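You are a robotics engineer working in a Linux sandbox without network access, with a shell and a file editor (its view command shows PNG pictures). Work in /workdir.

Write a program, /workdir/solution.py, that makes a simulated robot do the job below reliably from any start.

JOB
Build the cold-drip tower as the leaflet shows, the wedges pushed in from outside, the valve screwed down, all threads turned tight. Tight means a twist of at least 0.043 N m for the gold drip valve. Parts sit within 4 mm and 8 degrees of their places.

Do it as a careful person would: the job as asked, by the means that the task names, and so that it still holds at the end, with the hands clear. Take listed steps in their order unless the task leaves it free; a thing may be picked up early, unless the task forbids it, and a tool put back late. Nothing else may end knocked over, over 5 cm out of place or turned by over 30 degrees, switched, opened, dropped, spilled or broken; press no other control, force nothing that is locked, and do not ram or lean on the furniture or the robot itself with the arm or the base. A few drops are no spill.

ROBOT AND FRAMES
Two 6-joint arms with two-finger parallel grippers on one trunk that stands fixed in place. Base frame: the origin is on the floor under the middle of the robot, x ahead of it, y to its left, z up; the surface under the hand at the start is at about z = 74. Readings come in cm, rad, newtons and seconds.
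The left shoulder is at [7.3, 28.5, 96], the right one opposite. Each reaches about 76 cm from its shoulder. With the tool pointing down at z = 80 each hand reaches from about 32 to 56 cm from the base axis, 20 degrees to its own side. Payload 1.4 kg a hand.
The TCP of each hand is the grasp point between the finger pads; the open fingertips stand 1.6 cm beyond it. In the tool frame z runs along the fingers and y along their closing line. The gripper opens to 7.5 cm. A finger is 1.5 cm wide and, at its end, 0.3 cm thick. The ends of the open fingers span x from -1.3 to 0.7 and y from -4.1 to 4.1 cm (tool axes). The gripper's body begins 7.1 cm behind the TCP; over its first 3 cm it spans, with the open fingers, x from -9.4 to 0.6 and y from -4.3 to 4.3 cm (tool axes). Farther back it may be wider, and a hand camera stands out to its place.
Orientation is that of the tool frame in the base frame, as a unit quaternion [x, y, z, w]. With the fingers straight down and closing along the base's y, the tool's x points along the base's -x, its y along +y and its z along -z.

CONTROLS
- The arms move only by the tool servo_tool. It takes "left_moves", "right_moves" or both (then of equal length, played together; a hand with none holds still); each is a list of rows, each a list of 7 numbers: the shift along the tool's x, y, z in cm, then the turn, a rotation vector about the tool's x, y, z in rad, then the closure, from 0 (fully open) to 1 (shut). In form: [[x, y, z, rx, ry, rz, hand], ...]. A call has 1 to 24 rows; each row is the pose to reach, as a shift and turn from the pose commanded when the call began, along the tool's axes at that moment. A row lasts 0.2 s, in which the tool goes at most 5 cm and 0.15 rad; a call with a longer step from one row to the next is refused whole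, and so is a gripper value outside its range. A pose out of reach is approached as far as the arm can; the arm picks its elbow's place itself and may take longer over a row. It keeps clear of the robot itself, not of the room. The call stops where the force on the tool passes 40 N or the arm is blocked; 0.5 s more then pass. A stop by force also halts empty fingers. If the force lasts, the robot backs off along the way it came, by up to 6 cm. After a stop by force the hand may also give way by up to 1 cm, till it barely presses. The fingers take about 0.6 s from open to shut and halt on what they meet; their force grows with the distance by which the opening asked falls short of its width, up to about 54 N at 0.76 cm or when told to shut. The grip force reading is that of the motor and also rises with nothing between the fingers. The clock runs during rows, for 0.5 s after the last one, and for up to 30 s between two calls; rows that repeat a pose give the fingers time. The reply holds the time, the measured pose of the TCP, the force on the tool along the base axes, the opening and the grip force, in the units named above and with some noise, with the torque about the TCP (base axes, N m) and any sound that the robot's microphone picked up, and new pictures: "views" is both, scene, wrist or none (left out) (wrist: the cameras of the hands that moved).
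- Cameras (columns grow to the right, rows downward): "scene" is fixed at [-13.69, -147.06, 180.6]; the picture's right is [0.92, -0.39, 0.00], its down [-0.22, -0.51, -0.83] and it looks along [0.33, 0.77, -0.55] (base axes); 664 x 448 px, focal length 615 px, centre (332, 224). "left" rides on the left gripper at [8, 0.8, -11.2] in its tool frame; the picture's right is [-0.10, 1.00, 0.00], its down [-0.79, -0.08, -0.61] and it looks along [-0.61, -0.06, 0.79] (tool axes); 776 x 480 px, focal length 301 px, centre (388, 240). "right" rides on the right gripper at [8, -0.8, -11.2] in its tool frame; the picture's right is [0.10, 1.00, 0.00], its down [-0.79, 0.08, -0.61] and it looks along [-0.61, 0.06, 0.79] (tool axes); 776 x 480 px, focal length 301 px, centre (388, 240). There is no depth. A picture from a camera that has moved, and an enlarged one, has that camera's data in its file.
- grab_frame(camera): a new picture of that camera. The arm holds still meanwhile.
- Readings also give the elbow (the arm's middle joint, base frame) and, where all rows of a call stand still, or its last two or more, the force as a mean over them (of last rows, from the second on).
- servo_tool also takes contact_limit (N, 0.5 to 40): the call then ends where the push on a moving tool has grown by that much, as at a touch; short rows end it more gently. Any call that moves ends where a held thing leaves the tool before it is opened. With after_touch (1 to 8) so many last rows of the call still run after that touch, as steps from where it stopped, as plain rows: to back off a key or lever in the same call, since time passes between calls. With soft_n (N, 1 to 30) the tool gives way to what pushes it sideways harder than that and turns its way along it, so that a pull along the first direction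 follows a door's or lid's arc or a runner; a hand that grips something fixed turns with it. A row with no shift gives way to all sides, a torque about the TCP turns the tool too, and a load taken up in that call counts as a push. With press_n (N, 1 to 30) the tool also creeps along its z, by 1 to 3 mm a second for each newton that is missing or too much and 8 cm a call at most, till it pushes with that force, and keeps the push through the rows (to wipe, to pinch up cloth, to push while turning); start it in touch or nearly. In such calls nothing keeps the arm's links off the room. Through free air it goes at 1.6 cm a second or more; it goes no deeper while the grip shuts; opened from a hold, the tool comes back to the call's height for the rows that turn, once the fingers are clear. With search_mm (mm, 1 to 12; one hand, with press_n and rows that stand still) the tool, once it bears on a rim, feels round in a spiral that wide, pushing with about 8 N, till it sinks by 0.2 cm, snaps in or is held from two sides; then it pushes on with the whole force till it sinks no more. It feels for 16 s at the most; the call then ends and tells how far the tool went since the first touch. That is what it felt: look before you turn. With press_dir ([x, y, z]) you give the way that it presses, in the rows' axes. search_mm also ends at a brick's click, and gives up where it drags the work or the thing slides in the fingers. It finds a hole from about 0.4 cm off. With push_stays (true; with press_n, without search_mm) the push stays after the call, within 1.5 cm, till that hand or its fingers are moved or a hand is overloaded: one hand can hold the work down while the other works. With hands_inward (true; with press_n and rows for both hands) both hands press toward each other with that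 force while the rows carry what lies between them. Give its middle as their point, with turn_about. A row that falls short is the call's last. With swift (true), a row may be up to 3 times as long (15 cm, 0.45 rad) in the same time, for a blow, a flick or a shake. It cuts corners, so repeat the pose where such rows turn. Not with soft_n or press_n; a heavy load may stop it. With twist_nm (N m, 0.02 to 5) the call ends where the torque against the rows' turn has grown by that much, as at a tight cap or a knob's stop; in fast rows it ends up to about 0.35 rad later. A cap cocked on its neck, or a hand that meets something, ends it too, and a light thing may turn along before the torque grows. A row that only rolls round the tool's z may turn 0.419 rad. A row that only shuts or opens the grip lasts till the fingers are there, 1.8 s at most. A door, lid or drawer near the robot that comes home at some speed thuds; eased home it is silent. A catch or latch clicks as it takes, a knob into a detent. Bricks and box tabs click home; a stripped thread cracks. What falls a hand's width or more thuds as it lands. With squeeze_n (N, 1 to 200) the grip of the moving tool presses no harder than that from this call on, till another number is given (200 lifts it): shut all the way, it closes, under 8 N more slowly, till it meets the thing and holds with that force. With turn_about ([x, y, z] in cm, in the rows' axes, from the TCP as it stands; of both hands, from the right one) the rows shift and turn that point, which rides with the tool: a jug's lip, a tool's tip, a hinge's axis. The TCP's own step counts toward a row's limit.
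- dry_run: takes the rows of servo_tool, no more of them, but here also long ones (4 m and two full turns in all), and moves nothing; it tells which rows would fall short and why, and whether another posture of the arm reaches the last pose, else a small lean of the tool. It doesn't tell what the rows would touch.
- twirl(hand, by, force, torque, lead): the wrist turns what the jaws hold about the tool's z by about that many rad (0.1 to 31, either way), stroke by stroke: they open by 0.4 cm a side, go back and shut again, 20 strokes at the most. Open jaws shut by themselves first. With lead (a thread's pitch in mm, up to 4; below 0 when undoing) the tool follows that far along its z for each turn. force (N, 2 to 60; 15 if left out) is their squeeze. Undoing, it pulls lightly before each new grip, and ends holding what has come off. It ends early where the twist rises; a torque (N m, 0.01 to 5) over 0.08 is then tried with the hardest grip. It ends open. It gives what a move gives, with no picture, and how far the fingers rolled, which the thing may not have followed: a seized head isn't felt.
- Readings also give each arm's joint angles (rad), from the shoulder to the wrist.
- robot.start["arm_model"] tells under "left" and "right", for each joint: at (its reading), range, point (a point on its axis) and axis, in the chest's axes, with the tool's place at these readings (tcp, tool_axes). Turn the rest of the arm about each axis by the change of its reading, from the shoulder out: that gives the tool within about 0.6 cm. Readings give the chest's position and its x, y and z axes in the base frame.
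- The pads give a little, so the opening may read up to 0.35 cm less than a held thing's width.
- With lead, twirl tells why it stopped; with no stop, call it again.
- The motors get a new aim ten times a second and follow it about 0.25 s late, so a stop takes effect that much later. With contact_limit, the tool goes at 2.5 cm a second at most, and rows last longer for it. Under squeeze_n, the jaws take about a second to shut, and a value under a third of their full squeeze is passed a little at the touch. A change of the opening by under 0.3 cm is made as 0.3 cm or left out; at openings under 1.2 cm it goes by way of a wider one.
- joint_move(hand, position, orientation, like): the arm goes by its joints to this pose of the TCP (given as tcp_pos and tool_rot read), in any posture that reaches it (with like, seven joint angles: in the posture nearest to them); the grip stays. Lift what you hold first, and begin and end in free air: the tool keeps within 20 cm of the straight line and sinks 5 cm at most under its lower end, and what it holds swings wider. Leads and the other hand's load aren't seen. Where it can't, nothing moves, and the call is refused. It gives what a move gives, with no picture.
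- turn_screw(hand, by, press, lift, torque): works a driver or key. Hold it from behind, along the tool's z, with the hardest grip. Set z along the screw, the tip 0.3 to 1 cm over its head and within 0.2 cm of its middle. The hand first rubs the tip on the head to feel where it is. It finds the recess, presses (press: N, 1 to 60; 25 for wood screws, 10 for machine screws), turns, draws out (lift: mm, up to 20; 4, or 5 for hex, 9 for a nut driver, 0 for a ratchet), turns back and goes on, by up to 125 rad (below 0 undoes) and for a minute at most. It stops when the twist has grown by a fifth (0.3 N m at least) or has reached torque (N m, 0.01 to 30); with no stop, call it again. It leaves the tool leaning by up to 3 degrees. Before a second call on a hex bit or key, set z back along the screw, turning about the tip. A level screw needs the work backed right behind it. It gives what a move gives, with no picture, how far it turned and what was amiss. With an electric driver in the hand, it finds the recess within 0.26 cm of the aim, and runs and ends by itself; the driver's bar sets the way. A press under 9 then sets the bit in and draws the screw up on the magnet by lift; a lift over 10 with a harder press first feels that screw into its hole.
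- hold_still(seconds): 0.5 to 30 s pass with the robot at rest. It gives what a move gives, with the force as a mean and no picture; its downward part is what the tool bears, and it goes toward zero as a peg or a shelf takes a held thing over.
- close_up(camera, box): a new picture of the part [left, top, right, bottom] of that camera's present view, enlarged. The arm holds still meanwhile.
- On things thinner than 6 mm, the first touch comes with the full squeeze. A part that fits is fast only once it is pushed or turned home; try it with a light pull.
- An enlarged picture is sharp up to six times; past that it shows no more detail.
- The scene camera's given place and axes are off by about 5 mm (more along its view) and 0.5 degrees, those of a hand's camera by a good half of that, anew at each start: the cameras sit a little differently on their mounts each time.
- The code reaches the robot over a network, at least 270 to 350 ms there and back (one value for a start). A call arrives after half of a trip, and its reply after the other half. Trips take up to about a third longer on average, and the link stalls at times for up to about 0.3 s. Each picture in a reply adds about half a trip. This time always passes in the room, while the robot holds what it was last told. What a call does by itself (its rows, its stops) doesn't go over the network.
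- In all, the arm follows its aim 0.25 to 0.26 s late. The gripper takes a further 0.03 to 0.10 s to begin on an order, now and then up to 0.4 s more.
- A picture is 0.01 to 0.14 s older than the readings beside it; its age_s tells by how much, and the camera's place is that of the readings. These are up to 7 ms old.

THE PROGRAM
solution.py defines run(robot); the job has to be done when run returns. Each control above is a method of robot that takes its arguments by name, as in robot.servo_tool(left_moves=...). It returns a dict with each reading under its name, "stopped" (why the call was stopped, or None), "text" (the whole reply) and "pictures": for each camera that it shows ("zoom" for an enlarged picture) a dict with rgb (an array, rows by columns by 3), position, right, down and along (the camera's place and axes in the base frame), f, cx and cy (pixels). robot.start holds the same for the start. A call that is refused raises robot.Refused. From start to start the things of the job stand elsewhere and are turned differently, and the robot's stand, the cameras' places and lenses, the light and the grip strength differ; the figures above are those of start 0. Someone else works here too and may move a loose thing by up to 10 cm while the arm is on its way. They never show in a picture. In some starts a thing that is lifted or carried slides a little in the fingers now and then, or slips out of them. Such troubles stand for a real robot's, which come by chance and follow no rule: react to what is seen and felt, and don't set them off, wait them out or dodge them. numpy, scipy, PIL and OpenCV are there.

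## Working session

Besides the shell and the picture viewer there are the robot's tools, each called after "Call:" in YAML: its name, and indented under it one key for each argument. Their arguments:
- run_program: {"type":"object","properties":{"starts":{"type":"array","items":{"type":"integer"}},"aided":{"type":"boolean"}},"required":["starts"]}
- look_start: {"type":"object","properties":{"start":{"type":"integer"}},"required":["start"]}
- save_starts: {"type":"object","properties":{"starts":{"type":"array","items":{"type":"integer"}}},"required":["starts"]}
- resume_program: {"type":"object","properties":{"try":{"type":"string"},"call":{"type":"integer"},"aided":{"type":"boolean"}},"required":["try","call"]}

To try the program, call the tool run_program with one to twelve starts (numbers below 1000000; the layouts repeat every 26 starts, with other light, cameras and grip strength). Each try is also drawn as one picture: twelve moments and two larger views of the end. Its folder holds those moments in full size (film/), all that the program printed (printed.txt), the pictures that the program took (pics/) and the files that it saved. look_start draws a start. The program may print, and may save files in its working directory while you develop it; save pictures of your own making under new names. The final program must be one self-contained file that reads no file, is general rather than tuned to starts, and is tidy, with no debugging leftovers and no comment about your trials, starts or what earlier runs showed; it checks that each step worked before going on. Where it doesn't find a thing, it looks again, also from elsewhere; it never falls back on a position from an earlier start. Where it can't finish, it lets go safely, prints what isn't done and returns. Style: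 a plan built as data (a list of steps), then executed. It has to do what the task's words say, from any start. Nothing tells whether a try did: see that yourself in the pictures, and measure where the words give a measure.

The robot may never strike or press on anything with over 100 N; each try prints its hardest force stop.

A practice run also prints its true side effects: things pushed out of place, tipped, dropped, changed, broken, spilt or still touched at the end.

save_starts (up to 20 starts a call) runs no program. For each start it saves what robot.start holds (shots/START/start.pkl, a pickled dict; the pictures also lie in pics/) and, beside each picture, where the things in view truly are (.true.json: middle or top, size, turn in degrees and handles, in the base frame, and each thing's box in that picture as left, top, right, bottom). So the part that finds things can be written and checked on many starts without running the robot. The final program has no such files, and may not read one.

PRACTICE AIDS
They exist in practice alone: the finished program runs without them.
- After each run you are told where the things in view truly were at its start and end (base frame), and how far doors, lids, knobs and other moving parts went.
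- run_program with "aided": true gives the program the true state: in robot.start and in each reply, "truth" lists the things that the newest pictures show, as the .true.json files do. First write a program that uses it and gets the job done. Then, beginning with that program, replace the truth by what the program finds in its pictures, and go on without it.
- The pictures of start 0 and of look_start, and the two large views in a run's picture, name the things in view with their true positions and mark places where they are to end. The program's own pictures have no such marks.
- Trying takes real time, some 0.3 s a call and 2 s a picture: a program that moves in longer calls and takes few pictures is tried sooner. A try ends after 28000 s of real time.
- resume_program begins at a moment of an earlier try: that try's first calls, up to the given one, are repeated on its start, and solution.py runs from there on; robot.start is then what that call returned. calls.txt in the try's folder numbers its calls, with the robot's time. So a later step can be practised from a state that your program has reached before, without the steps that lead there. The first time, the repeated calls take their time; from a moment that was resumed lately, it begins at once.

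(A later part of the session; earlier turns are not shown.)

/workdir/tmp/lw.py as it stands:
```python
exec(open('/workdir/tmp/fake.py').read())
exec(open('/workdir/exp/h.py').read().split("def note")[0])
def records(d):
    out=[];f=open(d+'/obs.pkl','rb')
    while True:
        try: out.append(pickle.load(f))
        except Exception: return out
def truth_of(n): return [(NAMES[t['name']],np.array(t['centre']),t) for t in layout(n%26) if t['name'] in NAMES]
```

```bash
cd /workdir && sed -n '/STEP choose/,$p' runs/041_start23/log.txt | cut -c1-150 | grep -v "steer\|searched\|cams" | head -50; echo; sed -n '/STEP first upright/,$p' runs/041_start22/log.txt | cut -c1-200 | head -44
```

```text
 381  475.8 STEP choose the site
 382  507.2 SNAP choose the site cpu 258
 382  507.2 STEP set the base
 382  507.2 PICK basket right cost 0.22 tilt 30 [ 50.69 -16.43  76.35]
 391  525.0 TROUBLE the basket is not where it was
 454  533.9 PICK brewing glass right cost 0.22 tilt 20 [ 35.61 -19.84  76.65]
 469  619.2   held [ 0.45 -0.34  0.83  7.15  1.86 -1.1 ] w 5.47
 469  619.2 PLACE the table
 483  640.3   DROP brewing glass True gate 0.3 out 0.01 [ 1.5 -0.9]  r:bre46
 486  645.3   check [ 1.9 -0.8 -0.1 -5.5 -3.7  1.1]  r:bre52
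 486  645.3 PICK wedge right cost 7.05 tilt 10 [32.39 10.99 74.9 ]
 494  675.6 TROUBLE the wedge is not where it was
 497  687.3 PICK base right cost 0.53 tilt 30 [46.66 -1.21 75.01]
 502  700.7 TROUBLE the rack has been moved
 506  712.8 PICK base right cost 0.85 tilt 0 [46.67 -1.21 75.01]
 530  758.2   held [-1.06 -0.16  1.89  2.91  0.75 -1.76] w 2.62
 530  758.2 PLACE the table
 544  781.1   DROP base True gate 0.3 out 0.13 [0.5 0.5]  r:bas93
 547  786.3   check [-0.8 -0.8 -1.6 -6.2  5.3  3. ]  r:bas91
 548  788.7 SNAP set the base cpu 331
 548  788.7 STEP first upright
 548  788.7 PICK upright left cost 0.59 tilt 40 [57.53 33.61 86.28]
 565  819.2   held [21.94  0.08 23.74  1.45 19.92  2.45] w 1.18
 565  819.2 PLACE first upright
 576  841.2 TROUBLE the valve has been moved
 793 1071.1 PLACE first upright
 831 1138.4   DROP upright False gate 1.6 out 1.5 [ 1.6 -1.9] l:bas- l:upr95 r:bas76 r:upr15! r:upr34!
 843 1153.9   DROP upright False gate 1.6 out 1.59 [ 1.7 -1. ] l:bas- l:upr96 r:bas73 r:upr16! r:upr19!
 873 1191.3   DROP upright False gate 1.6 out 1.72 [ 0.6 -0.7] l:bas- l:upr98 r:bas74 r:upr12! r:upr27!
 903 1229.9   DROP upright True gate 1.6 out 1.23 [ 2.7 -2. ] l:bas- l:upr96 r:bas73 r:upr22! r:upr33!
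 910 1240.3   check [ 0.1  0.  -0.  -5.2 21.1 -7.8] s70 r:upr41! r:upr41! r:upr45!
 911 1243.5 SNAP first upright cpu 400
 911 1243.5 STEP second upright
 911 1243.5 TROUBLE no hand can bring the upright to its place
 915 1254.6 TROUBLE no hand can bring the upright to its place
 919 1265.7 TROUBLE no hand can bring the upright to its place
 922 1273.7 TROUBLE no hand can bring the upright to its place
 924 1279.0 TROUBLE no hand can bring the upright to its place
 924 1279.0 TROUBLE no hand can bring the upright to its place
 924 1279.0 TROUBLE no hand can bring the upright to its place
 925 1280.8 SNAP second upright cpu 401
 925 1280.8 STEP clear the left hand
 928 1290.4 SNAP clear the left hand cpu 401
 928 1290.4 STEP clear the right hand
 931 1299.9 SNAP clear the right hand cpu 401

 301  508.5 STEP first upright
 301  508.5 PICK upright left cost 0.72 tilt 55 [61.09 28.97 86.28]
 309  520.1   steer l tool z19.84 [ 2.  -0.2  0.7] [-2 -2 -5] x0.4 F [-8.0, 0.1, 0.1] w 2.72  l:upr96 l:sta91 l:bas77 l:lid83 l:upr98 l:upr96
 311  523.5   steer l tool z18.22 [ 1.8 -0.2  0.8] [-4 -6 -4] x0.7 F [-8.8, 0.6, -0.2] w 2.72  l:upr99
 313  526.8   steer l tool z17.00 [ 0.8 -0.2  0.4] [ 1  0 -3] x0.5 F [-8.9, 0.9, -0.2] w 2.72  l:upr98
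 318  537.4   held [24.32 -1.58 15.26  1.63  6.58 -6.59] w 1.16
 318  537.4 PLACE first upright
 331  560.7   cams [[22.0, -11.0, 98.0], [33.0, -32.0, 97.0]]
 334  565.2   steer l upright z3.75 [ 2.9 -0.6 -1.2] [-3 -6  4] x1.0 F [-3.4, 10.1, -3.7] w 1.16 r96 r:bas96 r:upr45! r:upr29! l:bas- l:upr95 r:bas93 r:upr19! r:upr23!
 337  568.9   steer l upright z1.95 [ 2.5 -0.7  3.8] [-7 -7  3] x2.7 F [3.2, -11.1, 2.1] w 1.16  l:bas- l:upr95 r:bas94 r:upr40! r:upr42!
 340  572.3   steer l upright z2.25 [1.3 0.3 0.8] [ 2 -2 -3] x1.6 F [1.9, -5.4, -0.5] w 1.16  l:bas- l:upr95 r:bas92 r:upr44! r:upr37!
 343  575.9   steer l upright z2.13 [0.9 0.  2.1] [ 2  0 -6] x1.0 F [0.9, -5.6, -0.8] w 1.16  l:bas- l:upr95 r:bas92 r:upr34! r:upr39!
 346  579.4   steer l upright z2.39 [-0.3  2.8 -0.5] [ 9  1 -8] x3.8 F [-1.4, 2.0, -4.2] w 1.16  l:bas- l:upr97 r:bas93 r:upr45! r:upr47!
 349  583.0   steer l upright z2.38 [ 0.1  2.8 -0.4] [ 8  1 -7] x3.9 F [-1.1, -0.1, -2.9] w 1.16  l:bas- l:upr95 r:bas93 r:upr47! r:upr45!
 352  586.4   steer l upright z2.37 [-0.3 -1.2 -0.3] [-6  2  2] x1.9 F [0.5, -0.6, -2.4] w 1.16  l:bas- l:upr96 r:bas93 r:upr39! r:upr33!
 355  589.9   steer l upright z2.38 [ 0.4  0.6 -0.4] [ 0  1 -2] x0.7 F [0.9, -5.6, -0.3] w 1.16  l:bas- l:upr95 r:bas93 r:upr44! r:upr38!
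 361  597.1   DROP upright True gate 1.6 out 1.35 [3.2 0.6]  r:upr49! l:bas- l:upr94 r:bas93 r:upr51
 364  600.6   steer l upright z0.18 [ 2.  -0.7  1.9] [-4 -1  4] x1.9 F [3.0, -10.6, 1.3] w 1.16  l:bas- l:upr96 r:bas98 r:upr52
 376  616.3 TROUBLE the upright is not to be seen in its place
 376  616.3   check [ 0.8 -0.1  1.8 -1.7 -1.6  3.6] s86 r:upr12! r:upr15! r:upr53!
 381  632.2   searched left [29. 16. 84.] missing ['upright'] unsure []
 382  632.2   searched scene [  3.  -5. 217.] missing ['upright'] unsure []
 386  646.2   searched scene [  3.  -5. 217.] missing ['upright'] unsure []
 389  650.8   searched left [ 22.  46. 106.] missing ['upright'] unsure []
 391  655.9   searched right [ 23. -46. 106.] missing ['upright'] unsure []
 394  659.9   searched left [ 23.  30. 100.] missing ['upright'] unsure []
 396  664.4   searched right [ 24. -31. 100.] missing ['upright'] unsure []
 398  669.9   searched left [ 29.  22. 103.] missing ['upright'] unsure []
 402  683.4   searched right [ 29. -21. 103.] missing ['upright'] unsure []
 404  688.2   searched left [ 18.  40. 108.] missing ['upright'] unsure []
 406  693.4   searched right [ 18. -40. 108.] missing ['upright'] unsure []
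 408  697.5   searched left [ 33.  51. 107.] missing ['upright'] unsure []
 410  701.5   searched right [ 34. -52. 107.] missing ['upright'] unsure []
 413  710.2   searched left [ 31.  39. 108.] missing ['upright'] unsure []
 416  719.2   searched right [ 32. -39. 108.] missing ['upright'] unsure []
 418  724.3   searched left [ 33.  19. 105.] missing ['upright'] unsure []
 421  729.4   searched right [ 34. -19. 105.] missing ['upright'] unsure []
 421  729.4 PICK upright left cost 0.73 tilt 55 [64.79 37.16 86.31]
 429  741.7   steer l tool z19.63 [ 1.8 -3.   2.9] [-3 -6 -7] x0.6 F [-8.7, -1.1, -1.2] w 2.69 pr93 r:rac100 r:bas82 r:sho92 l:bas73 l:rac100 l:lid73 l:upr95 l:upr67
 431  745.1   steer l tool z18.25 [ 1.3 -1.2  0.6] [-3  0 -2] x0.5 F [-9.5, -2.2, -0.6] w 2.69  l:upr66
 433  748.3   steer l tool z16.91 [ 1.6 -0.6  1.5] [-5 -4  1] x1.0 F [-11.3, -2.2, -0.1] w 2.69  l:upr66
 437  756.0   held [ -3.56  -0.3    0.25 -10.46  -5.17 -12.11] w 1.16
 437  756.0 PLACE first upright
 449  780.6   cams [[22.0, -11.0, 94.0], [34.0, -40.0, 89.0]]
```

```bash
cd /workdir && python3 tmp/ov.py 041_start22 313 318 333 334 364 363; grep -h "held" runs/04[01]_*/log.txt runs/039_*/log.txt | grep "w 1.1[0-9]$" | cut -c1-100 | awk '{print}' | head -80 | sed 's/ \+/ /g' | awk -F'[][]' '{split($2,a," "); d=sqrt(a[1]^2+a[3]^2); if (d>4) print d, $0}'
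```

```text
12.1902  311 426.5 held [ 6.31 0.27 10.43 -0.43 -7.07 0.89] w 1.15
28.7111  318 537.4 held [24.32 -1.58 15.26 1.63 6.58 -6.59] w 1.16
32.3257  565 819.2 held [21.94 0.08 23.74 1.45 19.92 2.45] w 1.18
4.4001  317 492.7 held [ -4.4 0.58 -0.03 -3.87 -13.2 1.2 ] w 1.15
```

View /workdir/tmp/v.png

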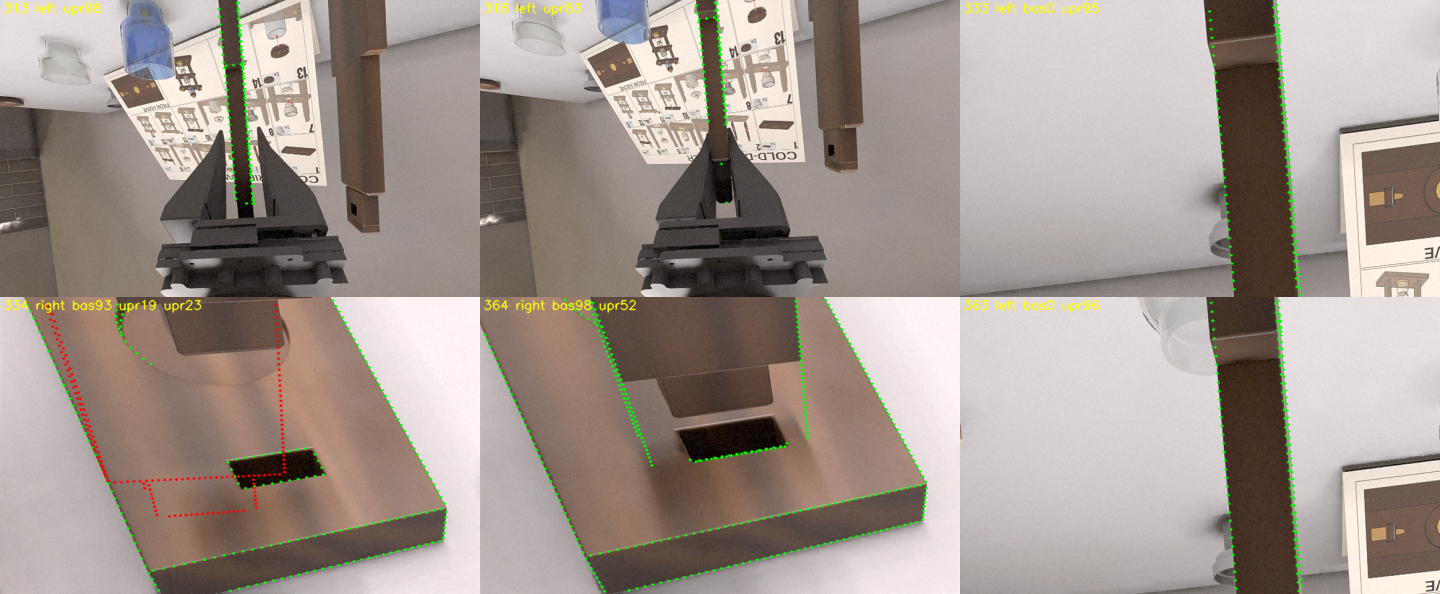

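```bash
cd /workdir; sed -n '/STEP draw/,/STEP first up/p' runs/041_start63/log.txt | cut -c1-170 | grep -v "searched" | head -20;  sed -n '/STEP short shelf/,/STEP basket/p' runs/041_start63/log.txt | cut -c1-170 | grep -v "searched\|steer\|cams"; sed -n '/STEP blue/,$p' runs/041_start63/log.txt | cut -c1-170 | grep -v "searched" | head -12; grep searched runs/041_start63/log.txt | tail -2 | cut -c1-300; sed -n 1,40p tmp/q24.py | cut -c1-200
```

```text
 101  107.1 STEP draw in what is out of reach
 101  107.1 DRAG lid right [ 79.99 -28.37  74.87] tool z [ 0.9  -0.08 -0.42] shift [-10.   0.   0.]
 106  114.8 TROUBLE the spreader has been moved
 152  171.5 SNAP draw in what is out of reach cpu 45
 152  171.5 STEP choose the site
 153  202.8 SNAP choose the site cpu 117
 153  202.8 STEP set the base
 153  202.8 PICK wedge right cost 1.08 tilt 30 [30.59 -7.14 74.88]
 162  232.0   steer r tool z7.00 [-1.8 -0.9 -2.6] [-2 12  8] x0.5 F [1.4, -0.4, 3.0] w 3.1 wed100 r:col87 r:spr75 r:lid75 r:sho91 r:res96 r:lon95 r:wed86 r:wed89
 164  235.5   steer r tool z4.54 [-1.5 -0.3 -2.3] [-4  5 -1] x0.9 F [2.1, -0.9, 3.4] w 3.1  r:wed85
 166  238.9   steer r tool z2.62 [-1.1 -0.5 -2.1] [-3  6  6] x1.3 F [1.1, -0.4, 2.4] w 3.1  r:wed91
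 168  241.7   steer r tool z2.37 [0.1 0.2 0.4] [0 2 5] x0.3 F [0.2, -0.6, 1.6] w 3.1  r:wed88
 171  247.2   held [-0.14 -0.15 -0.26 -3.25 -3.45 -3.14] w 1.51
 171  247.2 PLACE the table
 179  260.9   cams [[33.0, -37.0, 85.0]]
 181  266.2   steer r wedge z1.88 [ 2.1 -1.6  1.2] [ -6 -20   6] x0.7 F [-3.7, 2.6, 2.2] w 1.51  r:wed90 r:wed82 r:col76 r:spr82 r:wed70 r:wed60
 183  269.0   steer r wedge z0.70 [-0.6 -1.5 -0. ] [-6  0 -6] x0.4 F [2.0, 1.5, 2.4] w 1.51  r:wed71
 185  271.9   DROP wedge True gate 0.3 out 0.06 [ 1.  -2.1]  r:wed71
 188  276.7   check [ 1.1 -3.2 -0.1 -4.9 -4.1 -1.1]  r:wed81
 188  276.7 PICK base left cost 0.57 tilt 38 [61.24 -2.18 75.  ]
 577  861.0 STEP short shelf
 577  861.0 PICK short shelf right cost 6.95 tilt 50 [34.   18.63 75.64]
 598  901.2   held [ 0.42 -0.67  0.3   6.08  7.65  3.36] w 5.74
 598  901.2 PLACE short shelf
 599  906.7 !! servo_tool stopped in row 6 (right hand): the held thing left the tool; the commanded pose is now the measured one None
 601  908.7 TROUBLE the short shelf has slipped
 609  920.6 PICK short shelf right cost 8.08 tilt 50 [33.84 18.78 75.38]
 623  944.3   held [-0.78  0.43 -0.46 -6.15 -1.5  -1.17] w 5.74
 623  944.3 PLACE short shelf
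 660  985.7   DROP short shelf True gate 12.6 out 12.2 [-0.8  0.6] 96 l:upr- l:sho91 l:upr- l:upr95 l:sho98
 705 1025.0   DROP short shelf False gate 9.5 out 9.51 [ 0.5 -0.4] 88 l:upr- l:sho92 l:upr- l:upr93 l:sho95
 720 1038.5   DROP short shelf True gate 9.5 out 8.98 [ 0.1 -0.4] 90 l:upr- l:sho93 l:upr- l:upr92 l:sho96
 746 1064.0   check [  0.5  -0.1  -1.  -13.5   1.5  -5.6] l:sho95 l:upr- l:upr88 l:sho96
 747 1067.6 SNAP short shelf cpu 199
 747 1067.6 STEP brewing glass
 747 1067.6 PICK brewing glass right cost 1.5 tilt 15 [ 56.47 -25.87  76.65]
 764 1098.6 !! servo_tool stopped in row 9 (right hand): the held thing left the tool; the commanded pose is now the measured one None
 766 1100.5 TROUBLE the brewing glass has slipped
 783 1112.8 PICK brewing glass right cost 1.51 tilt 20 [ 56.3  -25.97  76.65]
 799 1147.7 !! servo_tool stopped in row 6 (right hand): the held thing left the tool; the commanded pose is now the measured one None
 801 1149.6 TROUBLE the brewing glass has slipped
 815 1159.1 PICK brewing glass right cost 1.48 tilt 15 [ 54.71 -25.12  76.65]
 837 1199.2   held [ 0.65  0.03  0.28 -4.46 10.41  4.46] w 5.47
 837 1199.2 PLACE brewing glass
 861 1241.0   DROP brewing glass True gate 2.6 out 2.3 [ 0.  -0.7] :sho82 r:bre76 l:sho78 l:bre38! l:bre41!
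 870 1254.9   check [ 0.7  0.6 -0.7  1.   2.7  0.5] :sho84 r:bre65 l:sho80 l:bre57
 871 1257.4 SNAP brewing glass cpu 212
 871 1257.4 STEP basket
1248 1840.3 STEP blue glass
1248 1840.3 PICK blue glass right cost 0.43 tilt 45 [ 67.29 -42.86  77.75]
1255 1852.3   steer r tool z9.23 [4.4 1.  1. ] [  4 -13   6] x0.9 F [-10.9, 2.4, 1.3] w 7.11  r:sta97 r:lid92 r:blu70 r:blu73
1257 1855.8   steer r tool z7.45 [-2.2 -0.1 -1. ] [ 5  5 -3] x0.9 F [-12.7, 2.9, 0.8] w 7.11  r:blu76
1259 1859.0   steer r tool z5.93 [-0.6  1.3 -1.4] [6 5 2] x0.9 F [-14.8, 2.7, 2.0] w 7.11  r:blu86
1262 1864.4   held [ 3.21  0.42  1.   -8.89  3.24  4.14] w 5.55
1262 1864.4 PLACE blue glass
1265 1877.5 !! servo_tool stopped in row 8 (right hand): the held thing left the tool; the commanded pose is now the measured one None
1267 1879.4 TROUBLE the blue glass has slipped
1644 2270.1 TROUBLE the blue glass is not to be seen
2026 2670.4 TROUBLE the blue glass is not to be seen
2410 3070.9 TROUBLE the blue glass is not to be seen
3558 4271.8   searched left [ 33.  19. 105.] missing ['blue glass'] unsure []
3567 4279.7   searched right [ 33. -19. 105.] missing ['blue glass'] unsure []
"""all slips: widths and heights around them"""
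exec(open('/workdir/tmp/lw.py').read())
for d in sorted(glob.glob('/workdir/runs/0[234]*_start*')):
    if not os.path.exists(d+'/log.txt') or 'left the tool' not in open(d+'/log.txt').read() or d.split('/')[-1]<(sys.argv+['0'])[1]: continue
    R=[r for r in records(d) if r[0]=='call'];L=open(d+'/log.txt').read().split('\n')
    for i,r in enumerate(R):
        s=r[4].get('stopped') or ''
        if 'left the tool' in s:
            side='left' if 'left hand' in s else 'right';k=side=='right';g=max(j for j in range(i) if R[j][3].get('squeeze_n'))
            pk=[l for l in L if ' PICK ' in l and int(l[:4])<=r[1]][-1].split('PICK')[1].split(side)[0]
            print(d.split('/')[-1],r[1],pk,'sq',R[g][3]['squeeze_n'],'t+%.0f'%(r[4]['time']-R[g][4]['time']),'rise %.1f'%(r[6][k][2,3]-R[g][6][k][2,3]),'w',[x[4][side+'_width'] for x in R[i-1:i+4]],'f
```

```bash
cd /workdir && wc -l src/*.py && cat build.sh
```

```text
   113 src/10_geometry.py
    54 src/15_kinematics.py
   211 src/20_shapes.py
   222 src/30_vision.py
   131 src/35_finding.py
   107 src/40_belief.py
   304 src/45_arm.py
   141 src/50_planning.py
   179 src/52_grasps.py
   313 src/55_world.py
   107 src/60_hands.py
   500 src/65_handling.py
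    89 src/70_site.py
   108 src/72_dragging.py
   136 src/75_jobs.py
    77 src/80_fasteners.py
    63 src/90_plan.py
  2855 total
#!/bin/bash
# usage: build.sh [extra files appended]
cd /workdir && cat src/*.py "$@" > solution.py && python3 -m py_compile solution.py
```

```bash
cd /workdir && cat src/75_jobs.py src/90_plan.py
```

```text
# ---------------------------------------------------------------- the steps

def loose_parts(world, kind):
    """The parts of a kind that are not in their places; looks for them if none is known."""
    for attempt in range(3):
        parts = [thing for thing in world.all(kind) if thing not in world.placed.values()]
        if parts:
            return [thing for thing in parts if thing.certain] or [max(parts, key=lambda thing: thing.credit)]
        look_again(world, kind, attempt)
    raise Trouble(f'the {kind} is not to be seen')


def stopovers(world, thing):
    """Free seats for a thing on the part of the table that things were seen on, the handiest first."""
    things = obstacles(world, thing)
    spots = sorted(itertools.product(range(28, 62, 3), range(-54, 55, 3)),
                   key=lambda spot: np.hypot(spot[0] - 36, abs(spot[1]) - 15) + 25 * (spot[0] % 2 or spot[1] % 2))
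    yaws = np.arange(0, 360 / KINDS[thing.kind].turns, 30) * DEG if KINDS[thing.kind].turns else [0.0]
    seats = (on_table(thing.kind, x, y, yaw) for x, y in spots for yaw in yaws)
    return (seat for seat in seats if world.within(carry(seat.local, thing.shape.corners), -1.0)
            and room_at(thing.shape, seat.local, things) > 2.5)


def plan_move(world, thing, seat):
    """The best first move toward a seat, and where it leads: to that seat, or to a stopover for a new grasp."""
    things = obstacles(world, thing)
    taking = [taking_costs(arm, thing, thing.pose, things) for arm in world.arms]
    giving = [giving_costs(arm, seat, world.poses(), things) for arm in world.arms]
    move = best_move(world.arms, thing.kind, taking, giving)
    best, least = (move.cost, move, seat), np.min(taking) + np.min(giving) + STOPOVER_COST
    for stopover in itertools.islice(stopovers(world, thing), 80 * (thing.kind != 'upright')):
        if best[0] < least + 2 or least > 3 * TOO_COSTLY:
            break
        there = [taking_costs(arm, thing, stopover.local, things) for arm in world.arms]
        move = best_move(world.arms, thing.kind, taking, there)
        cost = move.cost + best_move(world.arms, thing.kind, there, giving).cost + STOPOVER_COST
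        best = min(best, (cost, move, stopover), key=lambda option: option[0])
    return best


def put_down(arm):
    """Sets what an arm holds on a free spot of the table."""
    world, thing = arm.world, arm.held
    hold, things = arm.hold._replace(tool=inverse(thing.local)), obstacles(world, thing)
    seats = list(itertools.islice(stopovers(world, thing), 0, 200, 1 if thing.shape.round else 3))
    tips = [carry(seat.local @ hold.tool, both_fingers(FINGER_PAD, arm.opening))[:, 2].min() for seat in seats]
    seats = [seat._replace(local=shifted(seat.local, max(TABLE + 0.2 - tip, 0) * Z)) for seat, tip in zip(seats, tips)]
    costs = [giving_costs(arm, seat, {}, things, [hold]).min() + 0.02 * rank for rank, seat in enumerate(seats)]
    if not seats:
        raise Trouble(f'there is no room for the {thing.kind} on the table')
    place(arm, seats[np.argmin(costs)])


def fetch(world, seat):
    """Picks up a part for a seat; tells the arm, and the seat or the stopover to which it is to bring the part."""
    thing, (cost, move, goal) = min(((thing, plan_move(world, thing, seat)) for thing in loose_parts(world, seat.kind)),
                                    key=lambda option: option[1][0])
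    if cost > OUT_OF_REACH and draw_in(world, thing, obstacles(world, thing)):
        cost, move, goal = plan_move(world, thing, seat)
    if cost > 3 * TOO_COSTLY:
        raise Trouble(f'no hand can bring the {seat.kind} to its place')
    pick(thing, move)
    return move.arm, goal


def bring(world, seat):
    """Brings a part of the seat's kind into the seat."""
    for _ in range(4):
        arm, goal = next(((arm, seat) for arm in world.arms if arm.held), None) or fetch(world, seat)
        try:
            place(arm, goal)
            if goal is seat:
                return
        except Awkward:
            put_down(arm)
    raise Trouble(f'the {seat.kind} cannot be taken in a way that suits its place')


def fit_part(world, name):
    bring(world, SEATS[name])


def put_aside(world, thing, giving):
    """Moves a part to a free spot away from the tower's site, from which it can later go on to its seat."""
    things, tower = obstacles(world, thing), {Standin('base', SHAPES['base']): world.site}
    draw_in(world, thing, things)
    taking, options = [taking_costs(arm, thing, thing.pose, things) for arm in world.arms], []
    seats = (seat for seat in stopovers(world, thing) if room_at(thing.shape, seat.local, tower) >= 6)
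    for seat in itertools.islice(seats, 100):
        there = [taking_costs(arm, thing, seat.local, things) for arm in world.arms]
        move, nearness = best_move(world.arms, thing.kind, taking, there), 20 / np.linalg.norm((seat.local - world.site)[:2, 3])
        options.append((move.cost + move_cost(world.arms, thing.kind, there, giving) + nearness ** 2, move, seat))
    if not options:
        raise Trouble(f'there is no room for the {thing.kind} on the table')
    _, move, seat = min(options, key=lambda option: option[0])
    if move.cost > 3 * TOO_COSTLY:
        raise Trouble(f'no hand can put the {thing.kind} aside')
    pick(thing, move)
    place(move.arm, seat)


def gather(world):
    """Draws in the parts that lie too far out, or too close to the robot, to be taken."""
    for thing in list(world.things):
        draw_in(world, thing, {}, TOO_COSTLY / 2)


def choose_site(world):
    """Settles where the hands can best build the tower; that may be where the base is."""
    base, = loose_parts(world, 'base')
    loose = obstacles(world, base)
    clearing = clearing_costs(world, loose)
    least, world.site = rehearse(world, base.pose, loose, clearing).cost - STOPOVER_COST, base.pose
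    for count, site in enumerate(itertools.islice(sites(world, loose), 50)):
        if count > 15 and least < 33:
            break
        cost = rehearse(world, site, loose, clearing, least).cost
        if cost < least:
            least, world.site = cost, site


def set_base(world):
    """Clears the site and puts the base there."""
    for arm in world.arms:
        if arm.held and arm.held.kind != 'base':
            put_down(arm)
    base, = loose_parts(world, 'base')
    loose = obstacles(world, base)
    rehearsal = rehearse(world, world.site, loose, clearing_costs(world, loose))
    for thing in rehearsal.aside:
        put_aside(world, thing, rehearsal.giving[thing.kind])
    if np.linalg.norm(difference(world.site, base.pose)[:2]) > 0.5 or abs(wrap(yaw_of(world.site) - yaw_of(base.pose), np.pi)) > 0.05:
        bring(world, on_table('base', *world.site[:2, 3], yaw_of(world.site)))
    world.placed['base'], = loose_parts(world, 'base')


# ---------------------------------------------------------------- the plan

Step = namedtuple('Step', 'name action arguments needed', defaults=((), True))
PLAN = [
    Step('look over the table', survey),
    Step('draw in what is out of reach', gather, needed=False),
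    Step('choose the site', choose_site),
    Step('set the base', set_base),
    *[Step(name, fit_part, (name,)) for name in list(SEATS)[:10]],
    Step('first wedge', fit_part, ('first wedge',)),
    Step('press the first wedge home', press_wedge, ('first wedge',)),
    Step('second wedge', fit_part, ('second wedge',)),
    Step('press the second wedge home', press_wedge, ('second wedge',)),
    *[Step(name, fit_part, (name,)) for name in ('blue glass', 'lid', 'valve')],
    Step('screw the valve down', screw_down),
    Step('see to the first wedge', see_to_wedge, ('first wedge',)),
    Step('see to the second wedge', see_to_wedge, ('second wedge',)),
]
ATTEMPTS = 7


def recover(world):
    """Brings the hands into a state from which a step can begin anew, and notes the poses at which it went wrong."""
    for arm in world.arms:
        arm.snags.append(arm.pose)
        if arm.slipped:
            mend_hold(arm)
        back_away(arm, least=0 if arm.held else 8)
    find_lost(world)


def carry_out(world, step):
    """Tries a step until it has worked; tells whether it has."""
    for arm in world.arms:
        arm.snags.clear()
    for attempt in range(ATTEMPTS):
        try:
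            if attempt:
                recover(world)
            step.action(world, *step.arguments)
            return True
        except (Trouble, world.robot.Refused, ValueError, IndexError) as trouble:
            print(f'{step.name}: {trouble}')
    return False


def clear_hand(world, arm):
    """Sets down what a hand holds and takes it away from the work."""
    if arm.held:
        put_down(arm)
    back_away(arm)
    park(arm)


def run(robot):
    world = World(robot)
    done = sum(1 for _ in itertools.takewhile(lambda step: carry_out(world, step) or not step.needed, PLAN))
    for arm in sorted(world.arms, key=lambda arm: not arm.held):
        carry_out(world, Step(f'clear the {arm.side} hand', clear_hand, (arm,)))
    if done < len(PLAN):
        print('Not done:', ', '.join(step.name for step in PLAN[done:]))
```

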